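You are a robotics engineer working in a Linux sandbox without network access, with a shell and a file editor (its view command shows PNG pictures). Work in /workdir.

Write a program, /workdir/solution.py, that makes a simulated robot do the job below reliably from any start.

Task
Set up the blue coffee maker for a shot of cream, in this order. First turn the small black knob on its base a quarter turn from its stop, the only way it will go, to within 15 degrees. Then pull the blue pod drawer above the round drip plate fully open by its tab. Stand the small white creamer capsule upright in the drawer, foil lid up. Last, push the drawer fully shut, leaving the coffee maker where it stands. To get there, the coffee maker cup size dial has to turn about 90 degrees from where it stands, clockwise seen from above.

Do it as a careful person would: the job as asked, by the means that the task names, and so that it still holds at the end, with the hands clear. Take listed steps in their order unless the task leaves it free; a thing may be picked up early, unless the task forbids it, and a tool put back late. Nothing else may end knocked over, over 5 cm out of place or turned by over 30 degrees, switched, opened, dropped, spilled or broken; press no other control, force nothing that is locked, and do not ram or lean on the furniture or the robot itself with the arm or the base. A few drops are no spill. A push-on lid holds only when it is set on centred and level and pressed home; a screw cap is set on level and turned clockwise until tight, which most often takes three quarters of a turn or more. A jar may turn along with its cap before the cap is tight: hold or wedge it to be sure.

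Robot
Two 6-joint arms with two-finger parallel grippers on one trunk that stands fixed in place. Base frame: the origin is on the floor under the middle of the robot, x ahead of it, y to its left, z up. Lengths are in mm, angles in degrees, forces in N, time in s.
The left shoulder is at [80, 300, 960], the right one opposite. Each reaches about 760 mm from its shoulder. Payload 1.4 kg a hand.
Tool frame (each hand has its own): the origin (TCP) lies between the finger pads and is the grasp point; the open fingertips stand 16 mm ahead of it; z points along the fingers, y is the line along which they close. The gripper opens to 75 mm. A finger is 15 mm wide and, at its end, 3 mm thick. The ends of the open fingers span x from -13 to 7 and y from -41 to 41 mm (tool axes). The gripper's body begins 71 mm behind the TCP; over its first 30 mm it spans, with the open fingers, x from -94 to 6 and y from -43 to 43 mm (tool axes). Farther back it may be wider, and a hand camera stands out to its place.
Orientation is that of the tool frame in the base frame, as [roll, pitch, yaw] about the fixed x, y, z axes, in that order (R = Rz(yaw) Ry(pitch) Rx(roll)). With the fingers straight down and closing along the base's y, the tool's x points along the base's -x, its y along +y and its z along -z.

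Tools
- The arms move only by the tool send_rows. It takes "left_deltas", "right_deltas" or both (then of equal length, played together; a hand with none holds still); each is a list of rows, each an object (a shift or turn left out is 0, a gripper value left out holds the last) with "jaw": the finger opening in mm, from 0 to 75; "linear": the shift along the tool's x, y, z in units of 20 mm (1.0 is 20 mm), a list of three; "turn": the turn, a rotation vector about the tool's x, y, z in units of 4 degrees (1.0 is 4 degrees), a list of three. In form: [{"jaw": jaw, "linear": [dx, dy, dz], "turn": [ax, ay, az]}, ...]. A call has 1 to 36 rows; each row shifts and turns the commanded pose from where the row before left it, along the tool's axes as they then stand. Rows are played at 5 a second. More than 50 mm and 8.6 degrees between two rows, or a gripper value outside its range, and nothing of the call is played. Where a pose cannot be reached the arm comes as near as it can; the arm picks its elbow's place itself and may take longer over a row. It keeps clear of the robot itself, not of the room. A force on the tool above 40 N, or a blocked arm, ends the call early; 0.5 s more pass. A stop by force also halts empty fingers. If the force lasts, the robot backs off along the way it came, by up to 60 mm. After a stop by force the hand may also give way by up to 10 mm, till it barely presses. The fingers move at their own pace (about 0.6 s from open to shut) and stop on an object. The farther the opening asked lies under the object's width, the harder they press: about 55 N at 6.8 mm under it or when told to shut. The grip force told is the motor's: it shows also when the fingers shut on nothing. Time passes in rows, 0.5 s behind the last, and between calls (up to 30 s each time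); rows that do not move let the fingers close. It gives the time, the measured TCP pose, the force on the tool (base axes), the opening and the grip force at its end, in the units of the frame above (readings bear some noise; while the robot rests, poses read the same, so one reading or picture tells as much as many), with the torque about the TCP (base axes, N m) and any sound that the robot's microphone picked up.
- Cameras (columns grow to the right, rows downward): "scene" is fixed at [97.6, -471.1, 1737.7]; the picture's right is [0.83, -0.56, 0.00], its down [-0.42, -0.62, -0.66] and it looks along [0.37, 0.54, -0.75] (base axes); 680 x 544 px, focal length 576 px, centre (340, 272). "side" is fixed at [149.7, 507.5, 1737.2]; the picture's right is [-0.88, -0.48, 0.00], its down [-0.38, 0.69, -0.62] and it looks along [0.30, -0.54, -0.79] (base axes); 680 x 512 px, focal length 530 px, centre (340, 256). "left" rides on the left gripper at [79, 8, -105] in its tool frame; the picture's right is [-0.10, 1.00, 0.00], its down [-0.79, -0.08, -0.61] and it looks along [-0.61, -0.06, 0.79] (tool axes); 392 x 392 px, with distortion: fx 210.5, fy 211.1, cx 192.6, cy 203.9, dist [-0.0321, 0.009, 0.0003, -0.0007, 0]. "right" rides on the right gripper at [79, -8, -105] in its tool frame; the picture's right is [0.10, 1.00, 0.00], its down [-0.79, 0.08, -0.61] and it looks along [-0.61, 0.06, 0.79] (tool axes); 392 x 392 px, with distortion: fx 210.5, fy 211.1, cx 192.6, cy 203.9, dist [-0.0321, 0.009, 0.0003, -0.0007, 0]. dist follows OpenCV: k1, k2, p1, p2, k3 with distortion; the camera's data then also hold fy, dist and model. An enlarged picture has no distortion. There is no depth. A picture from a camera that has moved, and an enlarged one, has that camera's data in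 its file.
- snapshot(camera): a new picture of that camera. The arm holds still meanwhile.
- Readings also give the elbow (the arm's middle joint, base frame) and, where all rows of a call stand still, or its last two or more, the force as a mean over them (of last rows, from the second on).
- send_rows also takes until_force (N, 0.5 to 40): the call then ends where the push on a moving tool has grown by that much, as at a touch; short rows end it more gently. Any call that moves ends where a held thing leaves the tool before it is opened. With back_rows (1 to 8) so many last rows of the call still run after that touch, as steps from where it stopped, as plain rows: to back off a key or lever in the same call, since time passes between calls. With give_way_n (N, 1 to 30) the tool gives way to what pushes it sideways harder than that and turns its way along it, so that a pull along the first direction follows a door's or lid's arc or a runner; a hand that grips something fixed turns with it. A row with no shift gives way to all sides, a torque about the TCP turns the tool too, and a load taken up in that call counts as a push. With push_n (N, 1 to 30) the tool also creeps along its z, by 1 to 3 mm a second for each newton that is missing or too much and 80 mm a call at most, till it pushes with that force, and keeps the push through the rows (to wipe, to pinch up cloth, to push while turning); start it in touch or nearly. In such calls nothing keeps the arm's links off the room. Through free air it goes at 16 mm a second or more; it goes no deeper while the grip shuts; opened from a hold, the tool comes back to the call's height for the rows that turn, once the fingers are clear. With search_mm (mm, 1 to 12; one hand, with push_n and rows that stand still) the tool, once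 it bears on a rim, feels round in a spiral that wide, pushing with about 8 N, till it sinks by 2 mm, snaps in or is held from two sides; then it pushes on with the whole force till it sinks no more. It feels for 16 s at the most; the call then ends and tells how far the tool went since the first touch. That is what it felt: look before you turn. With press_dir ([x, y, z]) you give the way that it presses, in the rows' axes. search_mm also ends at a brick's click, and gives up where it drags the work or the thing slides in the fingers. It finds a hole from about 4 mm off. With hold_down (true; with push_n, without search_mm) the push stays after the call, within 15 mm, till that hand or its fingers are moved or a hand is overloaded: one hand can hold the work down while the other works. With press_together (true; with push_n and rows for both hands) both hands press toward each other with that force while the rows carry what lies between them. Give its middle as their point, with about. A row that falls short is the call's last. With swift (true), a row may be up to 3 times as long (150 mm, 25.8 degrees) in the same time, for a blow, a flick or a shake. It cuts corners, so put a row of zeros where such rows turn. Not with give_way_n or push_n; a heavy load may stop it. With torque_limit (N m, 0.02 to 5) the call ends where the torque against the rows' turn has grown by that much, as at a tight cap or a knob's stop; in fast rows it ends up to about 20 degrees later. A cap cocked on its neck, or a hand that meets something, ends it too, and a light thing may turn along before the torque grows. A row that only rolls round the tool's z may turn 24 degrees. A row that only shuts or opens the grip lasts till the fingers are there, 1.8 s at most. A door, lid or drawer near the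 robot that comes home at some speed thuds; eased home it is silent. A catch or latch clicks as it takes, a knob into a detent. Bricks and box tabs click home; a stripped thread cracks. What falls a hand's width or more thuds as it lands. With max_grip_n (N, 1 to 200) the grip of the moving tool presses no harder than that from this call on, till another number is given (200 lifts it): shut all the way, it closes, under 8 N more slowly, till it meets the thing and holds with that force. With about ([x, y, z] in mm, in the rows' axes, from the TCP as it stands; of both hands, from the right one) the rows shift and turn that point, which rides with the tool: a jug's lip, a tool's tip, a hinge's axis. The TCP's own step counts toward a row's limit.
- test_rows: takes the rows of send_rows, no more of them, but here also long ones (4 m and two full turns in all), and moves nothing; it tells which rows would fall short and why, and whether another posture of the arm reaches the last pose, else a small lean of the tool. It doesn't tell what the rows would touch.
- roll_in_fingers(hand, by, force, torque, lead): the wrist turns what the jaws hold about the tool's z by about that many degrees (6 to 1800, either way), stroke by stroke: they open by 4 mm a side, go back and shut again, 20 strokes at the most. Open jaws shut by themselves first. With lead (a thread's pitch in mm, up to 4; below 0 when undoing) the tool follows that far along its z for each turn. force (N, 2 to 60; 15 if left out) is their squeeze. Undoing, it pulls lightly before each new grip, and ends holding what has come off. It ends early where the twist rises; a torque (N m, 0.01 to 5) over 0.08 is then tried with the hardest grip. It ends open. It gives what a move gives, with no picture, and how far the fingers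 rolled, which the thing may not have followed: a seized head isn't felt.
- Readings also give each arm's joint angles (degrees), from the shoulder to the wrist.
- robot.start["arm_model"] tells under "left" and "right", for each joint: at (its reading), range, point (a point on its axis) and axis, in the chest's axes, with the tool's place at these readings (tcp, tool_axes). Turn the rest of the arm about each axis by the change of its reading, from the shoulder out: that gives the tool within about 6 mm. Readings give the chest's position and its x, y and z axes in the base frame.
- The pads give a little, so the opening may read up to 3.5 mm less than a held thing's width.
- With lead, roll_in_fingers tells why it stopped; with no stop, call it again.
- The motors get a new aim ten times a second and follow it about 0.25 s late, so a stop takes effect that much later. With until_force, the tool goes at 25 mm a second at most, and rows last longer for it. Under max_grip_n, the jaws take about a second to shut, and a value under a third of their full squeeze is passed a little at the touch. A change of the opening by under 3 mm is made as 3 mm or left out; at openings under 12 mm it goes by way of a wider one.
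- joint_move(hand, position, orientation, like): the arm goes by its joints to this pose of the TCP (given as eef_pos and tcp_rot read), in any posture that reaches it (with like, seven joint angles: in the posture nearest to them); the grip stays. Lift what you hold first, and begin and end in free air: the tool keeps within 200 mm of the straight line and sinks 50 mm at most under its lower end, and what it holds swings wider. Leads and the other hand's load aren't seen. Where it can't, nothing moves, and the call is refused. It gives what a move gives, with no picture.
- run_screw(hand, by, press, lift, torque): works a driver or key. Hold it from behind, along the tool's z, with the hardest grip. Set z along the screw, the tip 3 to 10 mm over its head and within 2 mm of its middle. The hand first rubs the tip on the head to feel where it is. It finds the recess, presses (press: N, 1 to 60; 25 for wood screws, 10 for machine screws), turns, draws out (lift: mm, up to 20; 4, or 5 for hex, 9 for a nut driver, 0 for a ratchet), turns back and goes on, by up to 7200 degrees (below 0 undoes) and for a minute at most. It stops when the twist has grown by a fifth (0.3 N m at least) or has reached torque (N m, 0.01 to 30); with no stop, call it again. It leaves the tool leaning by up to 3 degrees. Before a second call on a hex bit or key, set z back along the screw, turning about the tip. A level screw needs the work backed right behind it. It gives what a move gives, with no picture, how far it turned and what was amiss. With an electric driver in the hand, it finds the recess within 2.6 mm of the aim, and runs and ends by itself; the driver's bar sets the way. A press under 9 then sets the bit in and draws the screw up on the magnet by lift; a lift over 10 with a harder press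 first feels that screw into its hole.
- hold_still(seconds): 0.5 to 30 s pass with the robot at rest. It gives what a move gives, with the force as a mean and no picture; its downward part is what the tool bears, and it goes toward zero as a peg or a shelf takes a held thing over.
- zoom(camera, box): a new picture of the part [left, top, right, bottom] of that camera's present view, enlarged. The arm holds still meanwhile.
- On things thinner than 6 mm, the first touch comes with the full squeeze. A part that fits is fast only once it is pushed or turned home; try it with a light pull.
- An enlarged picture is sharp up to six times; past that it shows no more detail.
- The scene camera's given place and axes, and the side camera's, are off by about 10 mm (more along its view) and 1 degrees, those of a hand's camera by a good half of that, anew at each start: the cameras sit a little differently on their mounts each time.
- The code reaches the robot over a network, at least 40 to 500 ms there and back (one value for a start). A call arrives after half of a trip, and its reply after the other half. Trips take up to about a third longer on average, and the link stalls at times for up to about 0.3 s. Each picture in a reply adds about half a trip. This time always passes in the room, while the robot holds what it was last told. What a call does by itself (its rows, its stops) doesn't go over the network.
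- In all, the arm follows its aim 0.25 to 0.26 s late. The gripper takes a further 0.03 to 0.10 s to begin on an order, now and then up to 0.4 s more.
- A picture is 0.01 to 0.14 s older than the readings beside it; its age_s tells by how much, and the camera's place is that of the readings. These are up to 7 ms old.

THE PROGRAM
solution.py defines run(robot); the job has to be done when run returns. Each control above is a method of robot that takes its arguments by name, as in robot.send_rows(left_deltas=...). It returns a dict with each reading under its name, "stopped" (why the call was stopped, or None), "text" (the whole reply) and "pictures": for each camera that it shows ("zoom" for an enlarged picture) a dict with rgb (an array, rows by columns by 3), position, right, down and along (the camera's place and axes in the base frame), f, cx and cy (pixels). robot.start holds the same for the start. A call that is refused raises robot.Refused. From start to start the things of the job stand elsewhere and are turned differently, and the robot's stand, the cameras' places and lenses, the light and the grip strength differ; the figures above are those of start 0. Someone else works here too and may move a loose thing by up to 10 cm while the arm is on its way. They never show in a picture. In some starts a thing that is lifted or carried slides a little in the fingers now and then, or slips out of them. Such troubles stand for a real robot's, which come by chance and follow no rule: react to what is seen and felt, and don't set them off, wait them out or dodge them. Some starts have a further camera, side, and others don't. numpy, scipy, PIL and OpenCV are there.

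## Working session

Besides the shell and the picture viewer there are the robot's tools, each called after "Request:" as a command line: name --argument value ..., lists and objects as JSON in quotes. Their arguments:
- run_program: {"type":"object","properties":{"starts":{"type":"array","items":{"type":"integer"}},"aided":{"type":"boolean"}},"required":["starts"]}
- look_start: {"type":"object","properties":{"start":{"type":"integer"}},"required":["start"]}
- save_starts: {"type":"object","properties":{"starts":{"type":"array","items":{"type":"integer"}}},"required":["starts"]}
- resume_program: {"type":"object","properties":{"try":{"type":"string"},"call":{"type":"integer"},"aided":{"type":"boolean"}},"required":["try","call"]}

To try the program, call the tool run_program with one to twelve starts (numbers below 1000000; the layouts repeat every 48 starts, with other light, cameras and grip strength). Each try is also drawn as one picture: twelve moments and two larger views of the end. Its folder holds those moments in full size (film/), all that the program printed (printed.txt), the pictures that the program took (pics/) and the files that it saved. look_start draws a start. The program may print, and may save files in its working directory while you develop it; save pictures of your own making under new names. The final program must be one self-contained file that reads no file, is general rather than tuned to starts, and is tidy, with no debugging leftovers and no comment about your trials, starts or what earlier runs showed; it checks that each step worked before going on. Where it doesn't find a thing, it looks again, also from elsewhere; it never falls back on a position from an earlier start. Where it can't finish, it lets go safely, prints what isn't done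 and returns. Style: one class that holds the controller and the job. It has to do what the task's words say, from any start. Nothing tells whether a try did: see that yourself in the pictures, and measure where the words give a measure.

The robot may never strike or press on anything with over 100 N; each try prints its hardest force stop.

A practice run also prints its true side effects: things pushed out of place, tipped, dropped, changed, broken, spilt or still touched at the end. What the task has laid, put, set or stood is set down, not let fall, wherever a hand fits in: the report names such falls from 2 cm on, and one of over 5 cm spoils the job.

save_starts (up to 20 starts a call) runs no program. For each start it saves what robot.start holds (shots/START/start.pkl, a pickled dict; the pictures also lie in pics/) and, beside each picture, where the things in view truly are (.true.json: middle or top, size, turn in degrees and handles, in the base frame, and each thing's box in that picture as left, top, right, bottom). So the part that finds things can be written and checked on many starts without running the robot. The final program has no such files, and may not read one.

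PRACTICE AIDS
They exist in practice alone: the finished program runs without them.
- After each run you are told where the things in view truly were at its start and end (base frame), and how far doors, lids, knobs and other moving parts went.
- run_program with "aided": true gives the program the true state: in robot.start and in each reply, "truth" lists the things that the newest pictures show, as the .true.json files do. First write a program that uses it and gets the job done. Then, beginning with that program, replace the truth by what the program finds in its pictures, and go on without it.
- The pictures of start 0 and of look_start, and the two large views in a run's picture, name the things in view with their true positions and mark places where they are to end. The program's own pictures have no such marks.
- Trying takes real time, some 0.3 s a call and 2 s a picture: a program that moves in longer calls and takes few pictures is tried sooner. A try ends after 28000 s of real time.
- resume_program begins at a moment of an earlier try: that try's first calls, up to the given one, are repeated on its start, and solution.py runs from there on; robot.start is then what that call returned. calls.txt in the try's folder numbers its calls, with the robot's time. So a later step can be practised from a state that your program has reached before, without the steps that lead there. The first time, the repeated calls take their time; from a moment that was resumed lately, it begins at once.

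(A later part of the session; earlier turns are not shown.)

```bash
cd /workdir && cat src/b_vision.py
```

```text
# ---------------------------------------------------------------- pictures

BLUE_STEP = np.array([-1.0, 0.0, 1.0])
DARK_STEP = np.full(3, -1 / 6)


def camera_of(picture):
    """Pose of a picture's camera as it is given, in the base frame."""
    left, _, right = np.linalg.svd(np.array([picture["right"], picture["down"], picture["along"]], float).T)
    return pose_of(picture["position"], left @ right)


def view_of(picture):
    rgb = cv2.GaussianBlur(picture["rgb"].astype(np.float32), (0, 0), 0.8)
    return SimpleNamespace(f=picture["f"], centre=np.array([picture["cx"], picture["cy"]]), rgb=rgb,
                           logs=np.log(rgb + 12), size=np.array(rgb.shape[1::-1]),
                           hidden=np.zeros(rgb.shape[:2], np.uint8))


def project(view, camera, points):
    local = (points - camera[:3, 3]) @ camera[:3, :3]
    return view.centre + view.f * local[..., :2] / np.maximum(local[..., 2:], 1)


def rays(view, camera, pixels):
    return np.c_[(pixels - view.centre) / view.f, np.ones(len(pixels))] @ camera[:3, :3].T


def sample(image, pixels):
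    return cv2.remap(image, pixels.astype(np.float32), None, cv2.INTER_LINEAR, borderMode=cv2.BORDER_REPLICATE)


def in_sight(view, pixels, border=6):
    inside = ((pixels > border) & (pixels < view.size - 1 - border)).all(-1)
    index = np.clip(np.round(pixels).astype(int), 0, view.size - 1)
    return inside & (view.hidden[index[..., 1], index[..., 0]] == 0)


def hide(view, camera, points, margin):
    """Marks the part of a view that a convex body covers as telling nothing."""
    hull = cv2.convexHull(project(view, camera, points).astype(np.int32))
    cv2.fillConvexPoly(view.hidden, hull, 1)
    cv2.polylines(view.hidden, [hull], True, 1, int(2 * margin) + 1)


def first_hit(parts, view, camera, pixels):
    """Index of the solid that each pixel shows, or -1."""
    directions = rays(view, camera, pixels)
    depth, index = np.full(len(pixels), np.inf), np.full(len(pixels), -1)
    for number, part in enumerate(parts):
        corners = project(view, camera, part.corners)
        near = np.flatnonzero(((pixels >= corners.min(0)) & (pixels <= corners.max(0))).all(1))
        slope = directions[near] @ part.planes[:, :3].T
        meets = -(part.planes[:, :3] @ camera[:3, 3] + part.planes[:, 3]) / np.where(slope == 0, 1e-9, slope)
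        enters, leaves = np.where(slope < 0, meets, 0).max(1), np.where(slope >= 0, meets, np.inf).min(1)
        hit = (enters < leaves) & (enters < depth[near])
        depth[near[hit]], index[near[hit]] = enters[hit], number
    return index


def contours(parts, view, camera, drawn=None, gap=5):
    """Visible outlines of solids: points, outward picture normals, and the materials inside and outside."""
    found = []
    for number in range(len(parts)) if drawn is None else drawn:
        corners = parts[number].corners
        pixels = project(view, camera, corners)
        start = cv2.convexHull(pixels.astype(np.float32), returnPoints=False)[:, 0]
        end = np.roll(start, -1)
        sides = pixels[end] - pixels[start]
        lengths = np.linalg.norm(sides, axis=1) + 1e-9
        run = np.r_[0, np.cumsum(lengths)]
        at = np.linspace(0, run[-1], int(np.clip(run[-1] / gap, 24, 600)), endpoint=False)
        side = np.searchsorted(run, at, "right") - 1
        normals = sides[side, ::-1] * [1, -1] / lengths[side, None]
        normals *= np.sign(np.sum(normals * (pixels[start[side]] - pixels[start].mean(0)), 1))[:, None]
        first, last, share = corners[start[side]], corners[end[side]], (at - run[side]) / lengths[side]
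        depths = [np.maximum((points - camera[:3, 3]) @ camera[:3, 2], 1) for points in (first, last)]
        share = share * depths[0] / (share * depths[0] + (1 - share) * depths[1])
        found.append(np.c_[first + share[:, None] * (last - first), normals, np.full(len(at), number)])
    found = np.vstack(found)
    points, normals, numbers = found[:, :3], found[:, 3:5], found[:, 5]
    pixels = project(view, camera, points)
    hits = first_hit(parts, view, camera, np.vstack([pixels + k * normals for k in (-0.3, 0.7, -2.5, 2.5)]))
    hits = hits.reshape(4, -1)
    inner, outer, deep, wide = np.array([part.material for part in parts] + [AIR])[hits]
    keep = (hits[0] == numbers) & (inner == deep) & (outer == wide) & (inner != outer)
    return points[keep], normals[keep], inner[keep], outer[keep]


def blue_edges(parts, drawn=None):
    """Edge model of where blue parts meet anything else. Its normals point away from the blue."""
    def outline(view, camera):
        points, normals, inner, outer = contours(parts, view, camera, drawn)
        keep = (inner == BLUE) | (outer == BLUE)
        return points[keep], (normals * np.where(inner == BLUE, 1, -1)[:, None])[keep]
    return SimpleNamespace(outline=outline, step=BLUE_STEP, pivot=MIDDLE)


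def capsule_edges(drawn=None):
    """Edge model of the capsule, on a ground of any colour."""
    def outline(view, camera):
        points, normals, _, outer = contours(CAPSULE, view, camera, drawn, gap=4)
        return points[outer == AIR], normals[outer == AIR]
    return SimpleNamespace(outline=outline, step=None, pivot=np.array([0, 0, CAPSULE_HEIGHT]))


def finger_edges(width):
    """Edge model of the dark fingers in their own hand's camera."""
    def outline(view, camera):
        points, normals = [], []
        for side, line in zip((1, -1), on_both_fingers(FINGER_OUTLINE, width)):
            for first, last, count in zip(line, line[1:], (14, 10, 3, 5, 20)):
                along = np.diff(project(view, camera, np.array([first, last])), axis=0)[0]
                points.append(first + (np.arange(count)[:, None] + 0.5) / count * (last - first))
                normals.append(np.tile(side * along[::-1] * [-1, 1] / np.linalg.norm(along), (count, 1)))
        return np.vstack(points), np.vstack(normals)
    return SimpleNamespace(outline=outline, step=DARK_STEP, pivot=np.array([79.0, 0, -105]))


def find_edges(view, model, camera, reach):
    """Looks along each outline normal for the edge: points, normals, offsets in pixels and strengths from 0 to 1."""
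    points, normals = model.outline(view, camera)
    pixels = project(view, camera, points)
    seen = in_sight(view, pixels)
    points, normals, pixels = points[seen], normals[seen], pixels[seen]
    if not len(points):
        return points, normals, np.zeros(0), np.zeros(0)
    offsets = np.arange(-reach - 3, reach + 4)
    probes = pixels[:, None] + offsets[:, None] * normals[:, None]
    across = (normals[:, ::-1] * [1, -1])[:, None]
    logs, rgb = (sum(sample(image, probes + k * across) for k in (-1, 0, 1)) / 3 for image in (view.logs, view.rgb))
    middle = np.arange(3, len(offsets) - 3)
    steps = sum(logs[:, middle - k] - logs[:, middle + k] for k in (1, 2, 3)) / 3
    steps = np.abs(steps).max(2) if model.step is None else steps @ model.step
    best = np.argmax(np.minimum(steps, 0.25 + 0.2 * steps) * (1 - 0.3 * (offsets[middle] / reach) ** 2), 1)
    rows = np.arange(len(points))
    profile = rgb[rows[:, None], middle[best, None] + np.arange(-3, 4)]
    profile -= profile[:, -1:]
    inside = np.einsum("ijk,ik->ij", profile, profile[:, 0]) / (np.sum(profile[:, 0] ** 2, 1, keepdims=True) + 1e-6)
    return (points, normals, offsets[middle[best]] + np.clip(inside, 0, 1).sum(1) - 3.5,
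            np.clip((steps[rows, best] - 0.04) / 0.12, 0, 1))


def sensitivity(view, camera, points, normals, pivot):
    """Pixels along the normals for each mm and degree that the model moves about its pivot."""
    local = (points - camera[:3, 3]) @ camera[:3, :3]
    depth = np.maximum(local[:, 2:], 1)
    pull = np.c_[normals, -np.sum(normals * local[:, :2] / depth, 1)] * view.f / depth @ camera[:3, :3].T
    return np.c_[pull, np.radians(np.cross(points - pivot, pull))]


def displaced(camera, motion, pivot):
    """The camera in the frame of a model that has made a motion (shift, rotation vector) about its pivot."""
    rotation = spin(motion[3:])
    return inverse(pose_of(pivot + motion[:3] - rotation @ pivot, rotation)) @ camera


def motion_between(camera, later, pivot):
    change = camera @ inverse(later)
    return np.r_[carried(change, pivot) - pivot, spin_of(change[:3, :3])]


def edge_field(view, step, blur):
    """Direction of the colour step at each pixel, with a length near 1 on clear edges."""
    logs = cv2.GaussianBlur(view.logs, (0, 0), blur)
    slopes = np.stack([cv2.Sobel(logs, -1, 1, 0), cv2.Sobel(logs, -1, 0, 1)], -1) * blur / 8
    if step is None:
        strongest = np.argmax(np.sum(slopes ** 2, -1), -1)[..., None, None]
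        field = np.take_along_axis(slopes, strongest, 2)[:, :, 0]
    else:
        field = -np.einsum("ijkl,k->ijl", slopes, step)
    field /= np.linalg.norm(field, axis=2, keepdims=True) + 0.03
    field[view.hidden > 0] = 0
    field[[0, -1]] = field[:, [0, -1]] = 0
    return field


def match(view, model, camera, reach, scales, rolls=(0,), blur=3):
    """Best shifted, scaled and rolled copy of the outline: its score, points and pixels."""
    points, normals = model.outline(view, camera)
    every = len(points) // 250 + 1
    points, normals = points[::every], normals[::every]
    if len(points) < 8:
        return 0.0, points, None
    pixels, field = project(view, camera, points), edge_field(view, model.step, blur)
    axis = np.arange(-(reach // blur), reach // blur + 1) * blur
    shifts = np.array(list(itertools.product(axis, axis)))
    best = (-np.inf,)
    for scale, roll in itertools.product(scales, rolls):
        turn = spin([0, 0, roll])[:2, :2].T
        copies = pixels.mean(0) + scale * (pixels - pixels.mean(0)) @ turn + shifts[:, None]
        index = np.clip(np.round(copies).astype(int), 0, view.size - 1)
        agreement = np.einsum("ijk,jk->ij", field[index[..., 1], index[..., 0]], normals @ turn)
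        scores = (np.abs(agreement) if model.step is None else agreement).mean(1)
        if scores.max() > best[0]:
            best = scores.max(), points, copies[np.argmax(scores)]
    return best


def align(view, model, prior, stiffness, points, pixels):
    """The camera near the prior one that shows the points at the pixels."""
    camera = prior
    for _ in range(4):
        slopes = np.vstack([sensitivity(view, camera, points, np.tile(axis, (len(points), 1)), model.pivot)
                            for axis in np.eye(2)])
        misses = (pixels - project(view, camera, points)).T.ravel()
        weight = 0.3 / len(points)
        pull = weight * slopes.T @ misses - stiffness @ motion_between(prior, camera, model.pivot)
        camera = displaced(camera, np.linalg.solve(weight * slopes.T @ slopes + stiffness, pull), model.pivot)
    return camera


def refine(view, model, camera, prior, stiffness):
    """Draws the outline onto the picture's edges. The quality is the share of it that ends on a clear edge."""
    result = SimpleNamespace(camera=camera, quality=0.0, count=0, information=np.zeros((6, 6)))
    for reach in (10, 7, 5, 4, 3, 3):
        points, normals, offsets, strengths = find_edges(view, model, camera, reach)
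        if len(points) < 12:
            return SimpleNamespace(camera=camera, quality=0.0, count=0, information=np.zeros((6, 6)))
        slopes = sensitivity(view, camera, points, normals, model.pivot)
        drift, motion = motion_between(prior, camera, model.pivot), np.zeros(6)
        for spread in np.maximum(reach / np.array([1, 2, 3, 4, 4]), 1.3):
            weights = 0.15 * strengths / (1 + ((offsets - slopes @ motion) / spread) ** 2) ** 2
            information = slopes.T @ (slopes * weights[:, None])
            motion = np.linalg.solve(information + stiffness, slopes.T @ (weights * offsets) - stiffness @ drift)
        camera = displaced(camera, motion, model.pivot)
        quality = np.mean(strengths * (np.abs(offsets - slopes @ motion) < 1.6))
        result = SimpleNamespace(camera=camera, quality=quality, count=len(points), information=information)
    return result


def fit(view, model, prior, covariance, reach, scales=(0.94, 1, 1.06), rolls=(0,)):
    """Fits an edge model both from the prior camera and from the best match within reach; gives the better fit."""
    stiffness = np.linalg.inv(covariance)
    starts = [prior]
    _, points, pixels = match(view, model, prior, int(reach), scales, rolls)
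    if pixels is not None:
        starts.append(align(view, model, prior, stiffness, points, pixels))
    return max((refine(view, model, start, prior, stiffness) for start in starts), key=lambda found: found.quality)


def spread(*deviations):
    return np.diag(np.square(np.array(deviations, float)))


def search_machine(view, camera):
    """Looks for the coffee maker among the blue patches of a whole picture: its pose in the camera's frame, or None."""
    blueness = cv2.GaussianBlur(view.logs @ BLUE_STEP, (0, 0), 2)
    mask = cv2.morphologyEx(np.uint8(blueness > np.median(blueness) + 0.22), cv2.MORPH_OPEN, np.ones((5, 5)))
    _, _, stats, centres = cv2.connectedComponentsWithStats(mask)
    model, loose = blue_edges(machine_parts(0)), np.linalg.inv(spread(300, 300, 300, 1, 1, 6))
    best = None
    for patch in 1 + np.argsort(-stats[1:, cv2.CC_STAT_AREA])[:4]:
        if stats[patch, cv2.CC_STAT_AREA] < 500:
            break
        depth = view.f * 165 / np.sqrt(stats[patch, cv2.CC_STAT_AREA])
        middle = camera[:3, 3] + depth * rays(view, camera, centres[patch][None])[0]
        guesses = []
        for yaw in range(-72, 73, 12):
            turn = spin([0, 0, yaw])
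            prior = inverse(pose_of(middle - turn @ [25, 0, 130], turn)) @ camera
            guesses.append((prior, *match(view, model, prior, 45, 1.07 ** np.arange(-5, 6))))
        for prior, _, points, pixels in sorted(guesses, key=lambda guess: -guess[1])[:3]:
            if pixels is not None:
                start = align(view, model, prior, loose, points, pixels)
                found = refine(view, model, start, start, loose)
                if best is None or found.quality > best.quality:
                    best = found
        if best is not None and best.quality > 0.5:
            break
    return best.camera if best is not None and best.quality > 0.35 else None


def flattened(view, camera, middle, half, pitch):
    """A level square about a point as seen from above: its colours, which of them are seen, and their places."""
    axis = np.arange(-half, half + pitch / 2, pitch)
    places = np.asarray(middle, float) + np.stack([*np.meshgrid(axis, axis), np.zeros((len(axis),) * 2)], -1)
    pixels = project(view, camera, places)
    return sample(view.rgb, pixels), in_sight(view, pixels, 1), places


def pointer_angle(view, camera):
    """Heading of the white mark on the knob, or None where it is not clearly seen."""
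    top = np.r_[KNOB[:2], KNOB_TOP]
    rgb, seen, places = flattened(view, camera, top, 12, 0.2)
    offsets, grey = places[..., :2] - top[:2], rgb.min(2)
    radius = np.linalg.norm(offsets, axis=2)
    dark, bright = np.median(grey[radius < 7]), np.percentile(grey[radius < 9], 98)
    if not seen[radius < 9].all() or bright < 1.6 * dark + 25:
        return None
    _, labels = cv2.connectedComponents(np.uint8((grey > (dark + bright) / 2) & (radius < 11)))
    central = labels[(radius < 7) & (labels > 0)]
    if not len(central):
        return None
    mark = offsets[labels == np.bincount(central).argmax()]
    variances, axes = np.linalg.eigh(np.cov(mark.T))
    middle, axis = mark.mean(0), axes[:, 1] * np.sign(axes[:, 1] @ mark.mean(0))
    if not 8 < len(mark) * 0.04 < 50 or variances[1] < 2.5 * variances[0] or axis @ middle < 0.8 * np.hypot(*middle):
        return None
    return np.degrees(np.arctan2(axis[1], axis[0]))


def disc_candidates(view, camera, middle, half, count):
    """Places in a level square where a bright disc of the capsule lid's size may lie, the likeliest first."""
    pitch = 1.5
    rgb, seen, places = flattened(view, camera, middle, half + 25, pitch)
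    flat = SimpleNamespace(logs=np.log(rgb + 12), hidden=np.uint8(~seen))
    field, grey = edge_field(flat, None, 1), rgb.mean(2)
    rim, face = np.zeros(grey.shape), []
    for heading in range(0, 360, 15):
        outward = level(heading)[:2]
        at_rim, within = (tuple(-np.round(outward[::-1] * radius / pitch).astype(int)) for radius in (19, 14.5))
        rim += np.abs(np.roll(field @ outward, at_rim, (0, 1))) / 24
        face.append(np.roll(grey, within, (0, 1)))
    score = rim * np.clip(np.percentile(face, 25, axis=0) / np.percentile(view.rgb, 95) / 0.65, 0, 1) ** 2
    score[np.abs(places - middle).max(2) > half] = 0
    peaks = (score == maximum_filter(score, 15)) & (score > 0.3)
    return places[peaks][np.argsort(-score[peaks])[:count]]


def shows_print(view, camera):
    """Whether a capsule seen from above bears the dark print of its foil lid on an even, light ground."""
    rgb, _, places = flattened(view, camera, [0, 0, CAPSULE_HEIGHT], 18, 0.3)
    grey, radius = rgb.mean(2), np.linalg.norm(places[..., :2], axis=2)
    ground = np.percentile(grey[radius < 17], 70)
    dark = grey < 0.75 * ground
    return ground > 60 and 0.06 < dark[radius < 11].mean() < 0.7 and dark[(radius > 16) & (radius < 17.5)].mean() < 0.3
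```

```bash
cd /workdir && cat kin.py base.py && cat t8.py && cat mo.py
```

```text
import numpy as np, pickle
from scipy.spatial.transform import Rotation as Rot
def rot(v): return Rot.from_rotvec(v).as_matrix()
def Rz(d): return rot([0,0,np.radians(d)])
def Ry(d): return rot([0,np.radians(d),0])
def Rx(d): return rot([np.radians(d),0,0])
def tool(yaw,pitch,roll=0):
    """pitch = lean from vertical, toward heading yaw"""
    return Rz(yaw)@Ry(-pitch)@np.diag([-1.,1,-1])@Rz(roll)
class Arm:
    def __init__(s,start,h):
        m=start['arm_model'][h]; k=[0,1,3,4,5,6]
        s.at=np.array(m['at'])[k]; s.rng=np.array(m['range'])[k]
        c=np.array(start['chest position'])
        s.pt=np.array(m['point'])[k]+c; s.ax=np.array(m['axis'])[k]; s.ax/=np.linalg.norm(s.ax,axis=1)[:,None]
        s.tcp=np.array(m['tcp'])+c; s.R0=np.array(m['tool_axes']).T
    def fk(s,q):
        R=np.eye(3);t=np.zeros(3);P=[];A=[]
        for i in range(6):
            p=R@s.pt[i]+t;a=R@s.ax[i];P.append(p);A.append(a)
            D=rot(a*np.radians(q[i]-s.at[i]))
            R=D@R;t=D@(t-p)+p
        return R@s.tcp+t,R@s.R0,np.array(P),np.array(A)
    def ik(s,p,R,q=None):
        q=s.at.copy() if q is None else np.array(q,float)
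        for it in range(60):
            x,Q,P,A=s.fk(q)
            e=np.r_[p-x,200*Rot.from_matrix(R@Q.T).as_rotvec()]
            if np.linalg.norm(e)<0.05: break
            J=np.vstack([np.cross(A,x-P).T,200*A.T])
            d=np.degrees(np.linalg.solve(J.T@J+25*np.eye(6),J.T@e))
            d*=min(1,20/np.abs(d).max())
            q=np.clip(q+d,s.rng[:,0],s.rng[:,1])
        return q,np.linalg.norm(e),min((q-s.rng[:,0]).min(),(s.rng[:,1]-q).min())
if __name__=='__main__':
    st=pickle.load(open('shots/0/start.pkl','rb'))
    np.set_printoptions(precision=0,suppress=True)
    L,Rr=Arm(st,'left'),Arm(st,'right')
    def table(arm,p,rolls=(0,)):
        print('p',p)
        for roll in rolls:
          for pitch in (0,15,30,45,60,75,90):
            row=''
            for yaw in range(-120,121,15):
                q,e,m=arm.ik(np.array(p,float),tool(yaw,pitch,roll))
                row+='%4d'%m if e<1 else '   .'
            print(roll,'%3d'%pitch,row)
    print('     ',''.join('%4d'%y for y in range(-120,121,15)))
    print('dial left')
    for p in ([569,149,1002],[669,49,1002],[619,-1,1002]): table(L,p)
    print('tab left')
    for p in ([465,125,1122],[658,14,1122]): table(L,p)
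    print('pod right')
    for p in ([500,120,1130],[600,120,1130],[720,-97,965]): table(Rr,p)
import numpy as np, pickle, cv2
from scipy.spatial.transform import Rotation as Rot
np.set_printoptions(precision=1,suppress=True,linewidth=160)
def rot(v): return Rot.from_rotvec(v).as_matrix()
def Rz(d): return rot([0,0,np.radians(d)])
def Ry(d): return rot([0,np.radians(d),0])
def Rx(d): return rot([np.radians(d),0,0])
def rv(R): return np.degrees(Rot.from_matrix(R).as_rotvec())
def tool(yaw,pitch,roll=0): return Rz(yaw)@Ry(-pitch)@np.diag([-1.,1,-1])@Rz(roll)
def proj(c,p):
    d=np.array(p,float)-c['position']; z=d@c['along']
    return c['cx']+c['f']*(d@c['right'])/z, c['cy']+c['f']*(d@c['down'])/z
class B:
    def __init__(s,robot):
        s.robot=robot; s.r=robot.start; s.log=[]
        s.cmd={h:s.pose(h) for h in ('left','right')}
        s.T={t['name']:t for t in robot.start.get('truth',[])}
    def pose(s,h): return np.array(s.r[h+'_eef_pos']),Rot.from_euler('xyz',s.r[h+'_tcp_rot'],degrees=True).as_matrix()
    def go(s,h,p,R,jaw=None,step=25,tail=1,**kw):
        p0,R0=s.cmd[h]; p=np.array(p,float); w=Rot.from_matrix(R0.T@R).as_rotvec()
        n=int(max(1,np.ceil(np.linalg.norm(p-p0)/step),np.ceil(np.degrees(np.linalg.norm(w))/6)))
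        rows=[]
        for i in range(n):
            Ri=R0@rot(w*i/n)
            rows.append({'linear':list(Ri.T@(p-p0)/n/20),'turn':list(np.degrees(w)/n/4)})
        rows+=[{'linear':[0,0,0]}]*tail
        if jaw is not None: rows[0]['jaw']=jaw
        s.r=s.robot.send_rows(**{h+'_deltas':rows},**kw); s.cmd[h]=(p,R)
        q,Q=s.pose(h)
        print(h,'cmd',p,'err',q-p,rv(Q@R.T),'F',s.r[h+'_wrist_force'],'w',s.r[h+'_width'],s.r[h+'_joint angles'],s.r['stopped'],'t',s.r['t'])
        return s.r
    def snap(s,cam,tag=''):
        r=s.robot.snapshot(camera=cam); s.log.append((tag,cam,r)); return r['pictures'][cam]
    def zoom(s,cam,box,tag=''):
        r=s.robot.zoom(camera=cam,box=[int(b) for b in box]); s.log.append((tag,cam,r)); return r['pictures']['zoom']
    def zat(s,cam,p,h,tag=''):
        u,v=proj(s.robot.start['pictures'][cam],p); return s.zoom(cam,[u-h,v-h,u+h,v+h],tag)
    def save(s): pickle.dump(s.log,open('log.pkl','wb'))
exec(open('src/a_head.py').read()+open('src/b_vision.py').read())
import pickle,json,glob,time
np.set_printoptions(precision=1,suppress=True,linewidth=160)
for s in range(40):
    d=pickle.load(open(f'shots/{s}/start.pkl','rb')); T={}
    for f in glob.glob(f'shots/{s}/pics/*.true.json'):
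        for t in json.load(open(f))['things']: T[t['name']]=t
    R=spin([0,0,-7]); M=pose_of(np.array(T['coffee maker cup size dial']['centre'])-R@[-77,36,44],R); cup=carried(inverse(M),T['plain creamer cup']['centre'])
    out=f'{s:2d}'
    for c in('scene','side'):
        p=d['pictures'][c]; v=view_of(p); t0=time.time(); cam=search_machine(v,camera_of(p))
        if cam is None: out+=' NONE'; continue
        E=inverse(M)@camera_of(p)@inverse(cam)
        C=disc_candidates(v,cam,np.array([-20,-60,21.]),300,5); k=[i for i,x in enumerate(C) if np.linalg.norm((x-cup)[:2])<10]
        out+=f' | {np.linalg.norm(E[:3,3]):3.0f}mm {np.linalg.norm(spin_of(E[:3,:3])):.1f}d cup{k}/{len(C)} {time.time()-t0:.0f}s'
    print(out,end='\n' if s%2 else '   ')
import sys,cv2,numpy as np
# usage: mo.py out cols scale files...
out,cols,sc=sys.argv[1],int(sys.argv[2]),float(sys.argv[3])
ims=[cv2.imread(f) for f in sys.argv[4:]]
ims=[cv2.resize(i,None,fx=sc,fy=sc,interpolation=cv2.INTER_CUBIC if sc>1 else cv2.INTER_AREA) for i in ims]
H=max(i.shape[0] for i in ims);W=max(i.shape[1] for i in ims)
rows=(len(ims)+cols-1)//cols
M=np.zeros((H*rows,W*cols,3),np.uint8)
for k,i in enumerate(ims):
    M[k//cols*H:k//cols*H+i.shape[0],k%cols*W:k%cols*W+i.shape[1]]=i
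cv2.imwrite(out,M)
```

View /workdir/start0/pics/000_scene.png

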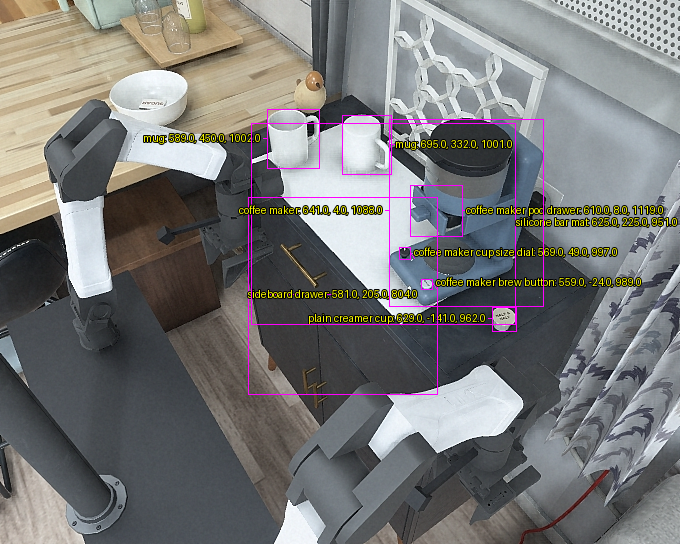

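```bash
cd /workdir && ls runs runs/004_start5 runs/004_start5/pics runs/005_start0/pics runs/006_start0/pics; cat runs/004_start5/printed.txt | head -60; cat solution.py | tail -40; cat start0/pics/000_left.json; python3 -c "
import pickle
d=pickle.load(open('shots/0/start.pkl','rb'))
print({k:(v if k not in('pictures','text') else None) for k,v in d.items()})
print({k:v for k,v in d['pictures']['left'].items() if k!='rgb'})
"
```

```text
runs:
003_start0
004_start5
005_start0
005_start1
005_start26
005_start39
005_start4
006_start0
006_start26

runs/004_start5:
calls.txt
film
film.png
log.pkl
pics
printed.txt
solution.py

runs/004_start5/pics:
000_left.json
000_left.png
000_right.json
000_right.png
000_scene.json
000_scene.png
000_side.json
000_side.png
010_left.json
010_left.png
011_zoom.json
011_zoom.png
012_zoom.json
012_zoom.png
013_zoom.json
013_zoom.png
016_left.json
016_left.png
017_zoom.json
017_zoom.png
018_zoom.json
018_zoom.png
019_zoom.json
019_zoom.png
021_left.json
021_left.png
022_zoom.json
022_zoom.png
023_zoom.json
023_zoom.png
025_zoom.json
025_zoom.png
027_left.json
027_left.png
028_zoom.json
028_zoom.png
029_zoom.json
029_zoom.png
030_zoom.json
030_zoom.png
033_left.json
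033_left.png
034_zoom.json
034_zoom.png
035_zoom.json
035_zoom.png
036_zoom.json
036_zoom.png
039_left.json
039_left.png
040_zoom.json
040_zoom.png
041_zoom.json
041_zoom.png
042_zoom.json
042_zoom.png
044_left.json
044_left.png
045_zoom.json
045_zoom.png
046_zoom.json
046_zoom.png
048_zoom.json
048_zoom.png

runs/005_start0/pics:
000_left.json
000_left.png
000_right.json
000_right.png
000_scene.json
000_scene.png
000_side.json
000_side.png
001_zoom.json
001_zoom.png
002_zoom.json
002_zoom.png
003_zoom.json
003_zoom.png
004_zoom.json
004_zoom.png
005_zoom.json
005_zoom.png
006_zoom.json
006_zoom.png
007_zoom.json
007_zoom.png
008_zoom.json
008_zoom.png

runs/006_start0/pics:
000_left.json
000_left.png
000_right.json
000_right.png
000_scene.json
000_scene.png
000_side.json
000_side.png
006_zoom.json
006_zoom.png
007_zoom.json
007_zoom.png
009_zoom.json
009_zoom.png
010_zoom.json
010_zoom.png
012_zoom.json
012_zoom.png
013_zoom.json
013_zoom.png
016_zoom.json
016_zoom.png
022_zoom.json
022_zoom.png
023_zoom.json
023_zoom.png
025_zoom.json
025_zoom.png
026_zoom.json
026_zoom.png
029_zoom.json
029_zoom.png
030_zoom.json
030_zoom.png
032_zoom.json
032_zoom.png
left cmd [330. 280. 960.] err [ 0.5  0.2 -0.8] [-0.2  0.4 -0.2] F [2.0, 0.2, 2.0] w 74.9 [4.5, -13.1, 0.0, 121.7, 46.9, 91.6, 4.0] None t 2.0
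left cmd [ 400.  200. 1080.] err [-0.9  2.1 -4.6] [0.1 1.2 0.6] F [0.3, 1.0, -0.2] w 74.9 [16.7, -18.5, 0.0, 112.5, 32.2, 91.6, 1.4] None t 4.4
left cmd [ 496.2  108.  1050. ] err [-4.   2.8 -0.9] [ 0.3  0.3 -0.2] F [-6.1, 4.2, -3.4] w 74.9 [26.3, 6.8, 0.0, 96.3, 22.8, 99.2, 6.4] None t 6.7
left cmd [ 400.  200. 1080.] err [ 3.2 -1.4  3.6] [-0.1 -0.6  0.4] F [2.3, -1.5, 1.4] w 74.9 [17.4, -18.4, 0.0, 111.8, 31.0, 92.3, 1.5] None t 8.9
left cmd [ 496.2  108.  1050. ] err [-2.6  2.7 -1.4] [ 0.3  0.4 -0.2] F [-3.3, 3.7, -2.3] w 74.9 [26.2, 7.1, 0.0, 96.0, 22.8, 99.1, 6.3] None t 11.2
left cmd [ 400.  200. 1080.] err [ 2.8 -1.1  3. ] [-0.1 -0.6  0.4] F [3.0, -1.9, 1.9] w 74.9 [17.3, -18.6, 0.0, 112.1, 30.9, 92.3, 1.5] None t 13.5
left cmd [ 496.2  108.  1050. ] err [-2.2  2.6 -0.1] [ 0.3  0.3 -0.2] F [-3.8, 3.0, -2.2] w 74.9 [26.2, 7.2, 0.0, 95.8, 23.0, 99.1, 6.3] None t 15.8
left cmd [ 539.5  132.9 1080. ] err [-2.6 -0.3  4. ] [-0.2 -0.5  0.2] F [0.7, -1.1, 0.9] w 74.9 [18.2, 24.0, 0.0, 60.6, 50.1, 85.3, -4.6] None t 19.7
left cmd [ 567.5  114.4 1035. ] err [-0.2  1.9 -5.1] [ 0.2  0.8 -0.2] F [4.2, -1.6, 1.1] w 74.9 [21.1, 22.0, 0.0, 81.4, 22.5, 94.8, 3.5] None t 23.6
left cmd [ 581.7  147.9 1035. ] err [-1.1 -0.8  3.7] [ 0.1 -0.4  0.3] F [-7.3, -0.2, -3.2] w 74.9 [8.7, 29.0, 0.0, 68.2, 35.3, 57.5, -26.7] None t 28.2
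left cmd [ 492.5   78.3 1122. ] err [ 2.8  0.  -8.1] [ 0.4  0.6 -0.6] F [0.9, 0.8, -2.5] w 74.9 [33.2, 10.9, 0.0, 79.6, 32.8, 112.1, 13.5] None t 33.1
left cmd [ 532.2   73.4 1122. ] err [-0.9 -3.2 -5.2] [ 0.2  1.  -0.4] F [1.6, -1.9, 0.9] w 74.9 [33.0, 9.7, 0.0, 92.4, 5.6, 114.5, 7.5] None t 37.0
left cmd [ 542.2   72.2 1122. ] err [ 0.9 -1.6 -1.1] [-0.2  0.2 -0.3] F [1.8, -0.7, 1.9] w 74.9 [33.2, 8.7, 0.0, 107.7, -26.2, 115.9, 0.4] None t 41.0
    def __init__(s,robot):
        s.robot=robot; s.r=robot.start; s.log=[]
        s.cmd={h:s.pose(h) for h in ('left','right')}
        s.T={t['name']:t for t in robot.start.get('truth',[])}
    def pose(s,h): return np.array(s.r[h+'_eef_pos']),Rot.from_euler('xyz',s.r[h+'_tcp_rot'],degrees=True).as_matrix()
    def go(s,h,p,R,jaw=None,step=25,tail=1,**kw):
        p0,R0=s.cmd[h]; p=np.array(p,float); w=Rot.from_matrix(R0.T@R).as_rotvec()
        n=int(max(1,np.ceil(np.linalg.norm(p-p0)/step),np.ceil(np.degrees(np.linalg.norm(w))/6)))
        rows=[]
        for i in range(n):
            Ri=R0@rot(w*i/n)
            rows.append({'linear':list(Ri.T@(p-p0)/n/20),'turn':list(np.degrees(w)/n/4)})
        rows+=[{'linear':[0,0,0]}]*tail
        if jaw is not None: rows[0]['jaw']=jaw
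        s.r=s.robot.send_rows(**{h+'_deltas':rows},**kw); s.cmd[h]=(p,R)
        q,Q=s.pose(h)
        if 0: print(h,'cmd',p,'err',q-p,rv(Q@R.T),'F',s.r[h+'_wrist_force'],'w',s.r[h+'_width'],s.r[h+'_joint angles'],s.r['stopped'],'t',s.r['t'])
        return s.r
    def snap(s,cam,tag=''):
        r=s.robot.snapshot(camera=cam); s.log.append((tag,cam,r)); return r['pictures'][cam]
    def zoom(s,cam,box,tag=''):
        r=s.robot.zoom(camera=cam,box=[int(b) for b in box]); s.log.append((tag,cam,r)); return r['pictures']['zoom']
    def zat(s,cam,p,h,tag=''):
        u,v=proj(s.robot.start['pictures'][cam],p); return s.zoom(cam,[u-h,v-h,u+h,v+h],tag)
    def save(s): pickle.dump(s.log,open('log.pkl','wb'))
def run(robot):
    b=B(robot)
    d=np.array(b.T['coffee maker cup size dial']['centre'])
    M=lambda f,l,z: np.r_[d[:2],0]+Rz(-7)@np.array([-(f-77),l-36,z])
    for h,sg in (('left',1),('right',-1)):
        b.go(h,[330,280*sg,960],tool(0,25))
        b.go(h,[380,250*sg,1080],tool(-15*sg,55))
        p=M(200,120*sg,1100)
        b.go(h,p,tool(-20*sg+(10 if sg<0 else 0),55 if sg>0 else 65))
        for j in (75,45,10):
            b.go(h,*b.cmd[h],jaw=j,tail=3)
            b.zoom(h,[0,0,392,392],'full'); b.zoom(h,[110,130,290,310],'tips')
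        b.go(h,*b.cmd[h],jaw=75,tail=3)
        b.zat('scene',p-50*b.cmd[h][1][:,2],75,'out')
    b.save()
{"position": [230.1, 309.6, 989.4], "right": [0.1002, 0.9949, 0.0071], "down": [0.78, -0.0829, 0.6203], "along": [0.6178, -0.0566, -0.7844], "f": 210.5, "cx": 192.6, "cy": 203.9, "fy": 211.1, "dist": [-0.0321, 0.009, 0.0003, -0.0007, 0], "model": "radial", "age_s": 0.033}{'stopped': None, 'text': None, 't': 0.0, 'left_eef_pos': [308.3, 301.5, 885.0], 'left_tcp_rot': [179.7, 0.6, 179.9], 'left_wrist_force': [0.5, 0.3, -0.3], 'left_torque': [-0.01, 0.0, 0.0], 'left_width': 75.1, 'left_gripper_force': 0.1, 'left_joint angles': [-0.1, 7.9, 0.0, 118.1, 53.3, 90.3, -0.2], 'left_elbow': [116.0, 300.3, 1221.1], 'right_eef_pos': [397.8, -300.3, 884.2], 'right_tcp_rot': [179.7, 0.1, -179.9], 'right_wrist_force': [0.5, -0.2, -0.6], 'right_torque': [0.03, -0.01, -0.02], 'right_width': 75.1, 'right_gripper_force': 0.0, 'right_joint angles': [-0.1, 26.8, 0.0, 93.3, 59.8, 89.7, -0.3], 'right_elbow': [199.0, -300.0, 1196.2], 'chest position': [-0.1, 0.2, 959.9], 'chest axes': [[1.0, 0.0, 0.0], [0.0, 1.0, 0.0], [0.0, 0.0, 1.0]], 'pictures': None, 'arm_model': {'left': {'at': [-0.09, 7.92, 0.0, 118.11, 53.35, 90.32, -0.21], 'range': [[-148.0, 173.0], [-88.0, 118.0], [0.0, 0.0], [2.0, 175.0], [-88.0, 88.0], [2.0, 178.0], [-118.0, 118.0]], 'point': [[60.0, 300.0, -40.9], [80.0, 300.0, 0.0], [80.0, 300.0, 0.0], [116.4, 300.1, 261.5], [349.8, 300.4, 165.9], [390.1, 300.5, 92.3], [351.0, 300.6, 56.6]], 'axis': [[0.0, 0.0, -1.0], [-0.0015, 1.0, 0.0], [0.0, 0.0, 0.0], [-0.0015, 1.0, 0.0], [-0.0015, 1.0, 0.0], [0.9999, 0.0015, 0.0108], [-0.0108, -0.0056, 0.9999]], 'slides': [False, False, False, False, False, False, False], 'tcp': [308.4, 301.5, -74.9], 'tool_axes': [[-0.9999, 0.0022, -0.0108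], [0.0021, 1.0, 0.0056], [0.0108, 0.0056, -0.9999]]}, 'right': {'at': [-0.15, 26.82, 0.0, 93.32, 59.75, 89.65, -0.25], 'range': [[-148.0, 173.0], [-88.0, 118.0], [0.0, 0.0], [2.0, 175.0], [-88.0, 88.0], [2.0, 178.0], [-118.0, 118.0]], 'point': [[60.0, -300.0, -40.9], [80.0, -300.0, 0.0], [80.0, -300.0, 0.0], [199.1, -300.3, 235.6], [441.1, -301.0, 164.5], [480.8, -301.1, 90.6], [441.3, -300.8, 55.2]], 'axis': [[0.0, 0.0, 1.0], [0.0026, 1.0, 0.0], [0.0, 0.0, 0.0], [0.0026, 1.0, 0.0], [0.0026, 1.0, 0.0], [-1.0, 0.0026, -0.0019], [0.0019, 0.006, -1.0]], 'slides': [False, False, False, False, False, False, False], 'tcp': [397.6, -300.1, -75.9], 'tool_axes': [[-1.0, -0.0018, -0.0019], [-0.0018, 1.0, 0.006], [0.0019, 0.006, -1.0]]}}}
{'position': array([230.1, 309.6, 989.4]), 'right': array([0.1002, 0.9949, 0.0071]), 'down': array([ 0.78  , -0.0829,  0.6203]), 'along': array([ 0.6178, -0.0566, -0.7844]), 'f': 210.5, 'cx': 192.6, 'cy': 203.9, 'fy': 211.1, 'dist': array([-0.0321,  0.009 ,  0.0003, -0.0007,  0.    ]), 'model': 'radial', 'age_s': 0.033}
```

```bash
cd /workdir && python3 -c "
import pickle
L=pickle.load(open('runs/004_start5/log.pkl','rb'))
for i,(t,c,r) in enumerate(L):
    p=list(r['pictures'].values())[0]; print(i,t,c,list(r['pictures']),p['rgb'].shape,p['f'],p['cx'],p['cy'],p['position'])
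" | head -40; cat runs/004_start5/solution.py | tail -25; python3 mo.py pics/m.png 4 1 runs/004_start5/pics/0{10,16,21,27,33,39,44}_left.png
```

```text
0  left ['left'] (392, 392, 3) 210.5 192.6 203.9 [ 370.1  154.  1046.5]
1  left ['zoom'] (392, 392, 3) 204.4 192.0 204.0 [ 370.1  154.  1046.6]
2  scene ['zoom'] (544, 680, 3) 2710.3 387.1 217.6 [ 519.8 -661.5 1642.4]
3  side ['zoom'] (512, 680, 3) 1846.3 507.3 143.4 [  20.3  452.9 1640.8]
4  left ['left'] (392, 392, 3) 210.5 192.6 203.9 [ 423.   195.5 1101.3]
5  left ['zoom'] (392, 392, 3) 204.4 192.0 204.0 [ 423.   195.5 1101.3]
6  scene ['zoom'] (544, 680, 3) 2710.3 238.5 344.5 [ 519.8 -661.5 1642.4]
7  side ['zoom'] (512, 680, 3) 1846.3 647.2 232.1 [  20.3  452.9 1640.8]
8  left ['left'] (392, 392, 3) 210.5 192.6 203.9 [ 443.7  159.6 1027.1]
9  left ['zoom'] (392, 392, 3) 204.4 192.0 204.0 [ 443.7  159.6 1027.1]
10  scene ['zoom'] (544, 680, 3) 2710.3 187.7 188.6 [ 519.8 -661.5 1642.4]
11  side ['zoom'] (512, 680, 3) 1846.3 619.9 194.6 [  20.3  452.9 1640.8]
12  left ['left'] (392, 392, 3) 210.5 192.6 203.9 [ 502.7  253.9 1034. ]
13  left ['zoom'] (392, 392, 3) 204.4 192.0 204.0 [ 502.8  253.9 1034. ]
14  scene ['zoom'] (544, 680, 3) 2710.3 111.5 272.0 [ 519.8 -661.5 1642.4]
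15  side ['zoom'] (512, 680, 3) 1846.3 756.4 167.3 [  20.3  452.9 1640.8]
16  left ['left'] (392, 392, 3) 210.5 192.6 203.9 [ 367.8  104.5 1099.7]
17  left ['zoom'] (392, 392, 3) 204.4 192.0 204.0 [ 367.8  104.5 1099.7]
18  scene ['zoom'] (544, 680, 3) 2710.3 419.8 322.8 [ 519.8 -661.5 1642.4]
19  side ['zoom'] (512, 680, 3) 1846.3 439.0 297.0 [  20.3  452.9 1640.8]
20  left ['left'] (392, 392, 3) 210.5 192.6 203.9 [ 411.5   95.2 1070. ]
21  left ['zoom'] (392, 392, 3) 204.4 192.0 204.0 [ 411.5   95.3 1070. ]
22  scene ['zoom'] (544, 680, 3) 2710.3 314.6 282.9 [ 519.8 -661.5 1642.4]
23  side ['zoom'] (512, 680, 3) 1846.3 486.8 317.4 [  20.3  452.9 1640.8]
24  left ['left'] (392, 392, 3) 210.5 192.6 203.9 [ 440.7   92.8 1042.2]
25  left ['zoom'] (392, 392, 3) 204.4 192.0 204.0 [ 440.6   92.8 1042.2]
26  scene ['zoom'] (544, 680, 3) 2710.3 289.2 250.2 [ 519.8 -661.5 1642.4]
27  side ['zoom'] (512, 680, 3) 1846.3 497.0 307.2 [  20.3  452.9 1640.8]
        s.r=s.robot.send_rows(**{h+'_deltas':rows},**kw); s.cmd[h]=(p,R)
        q,Q=s.pose(h)
        print(h,'cmd',p,'err',q-p,rv(Q@R.T),'F',s.r[h+'_wrist_force'],'w',s.r[h+'_width'],s.r[h+'_joint angles'],s.r['stopped'],'t',s.r['t'])
        return s.r
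    def snap(s,cam,tag=''):
        r=s.robot.snapshot(camera=cam); s.log.append((tag,cam,r)); return r['pictures'][cam]
    def zoom(s,cam,box,tag=''):
        r=s.robot.zoom(camera=cam,box=[int(b) for b in box]); s.log.append((tag,cam,r)); return r['pictures']['zoom']
    def zat(s,cam,p,h,tag=''):
        u,v=proj(s.robot.start['pictures'][cam],p); return s.zoom(cam,[u-h,v-h,u+h,v+h],tag)
    def save(s): pickle.dump(s.log,open('log.pkl','wb'))
def run(robot):
    b=B(robot)
    d=np.array(b.T['coffee maker cup size dial']['centre'])
    M=lambda f,l,z: np.r_[d[:2],0]+Rz(-7)@np.array([-(f-77),l-36,z])
    b.go('left',[330,280,960],tool(0,25))
    b.go('left',[400,200,1080],tool(-15,55))
    for k in range(2):
        b.go('left',M(200,30,1050),tool(-15,55))
        b.go('left',[400,200,1080],tool(-15,55))
    for p,y,pt in ((M(200,30,1050),-15,55),(M(160,60,1080),-25,45),(M(130,45,1035),-15,55),(M(120,80,1035),-50,55),(M(200,0,1122),-7,60),(M(160,0,1122),-7,75),(M(150,0,1122),-7,90)):
        b.go('left',p,tool(y,pt))
        b.snap('left'); b.zoom('left',[0,0,392,392])
        b.zat('scene',p-50*tool(y,pt)[:,2],75); b.zat('side',p-50*tool(y,pt)[:,2],75)
    b.save()
```

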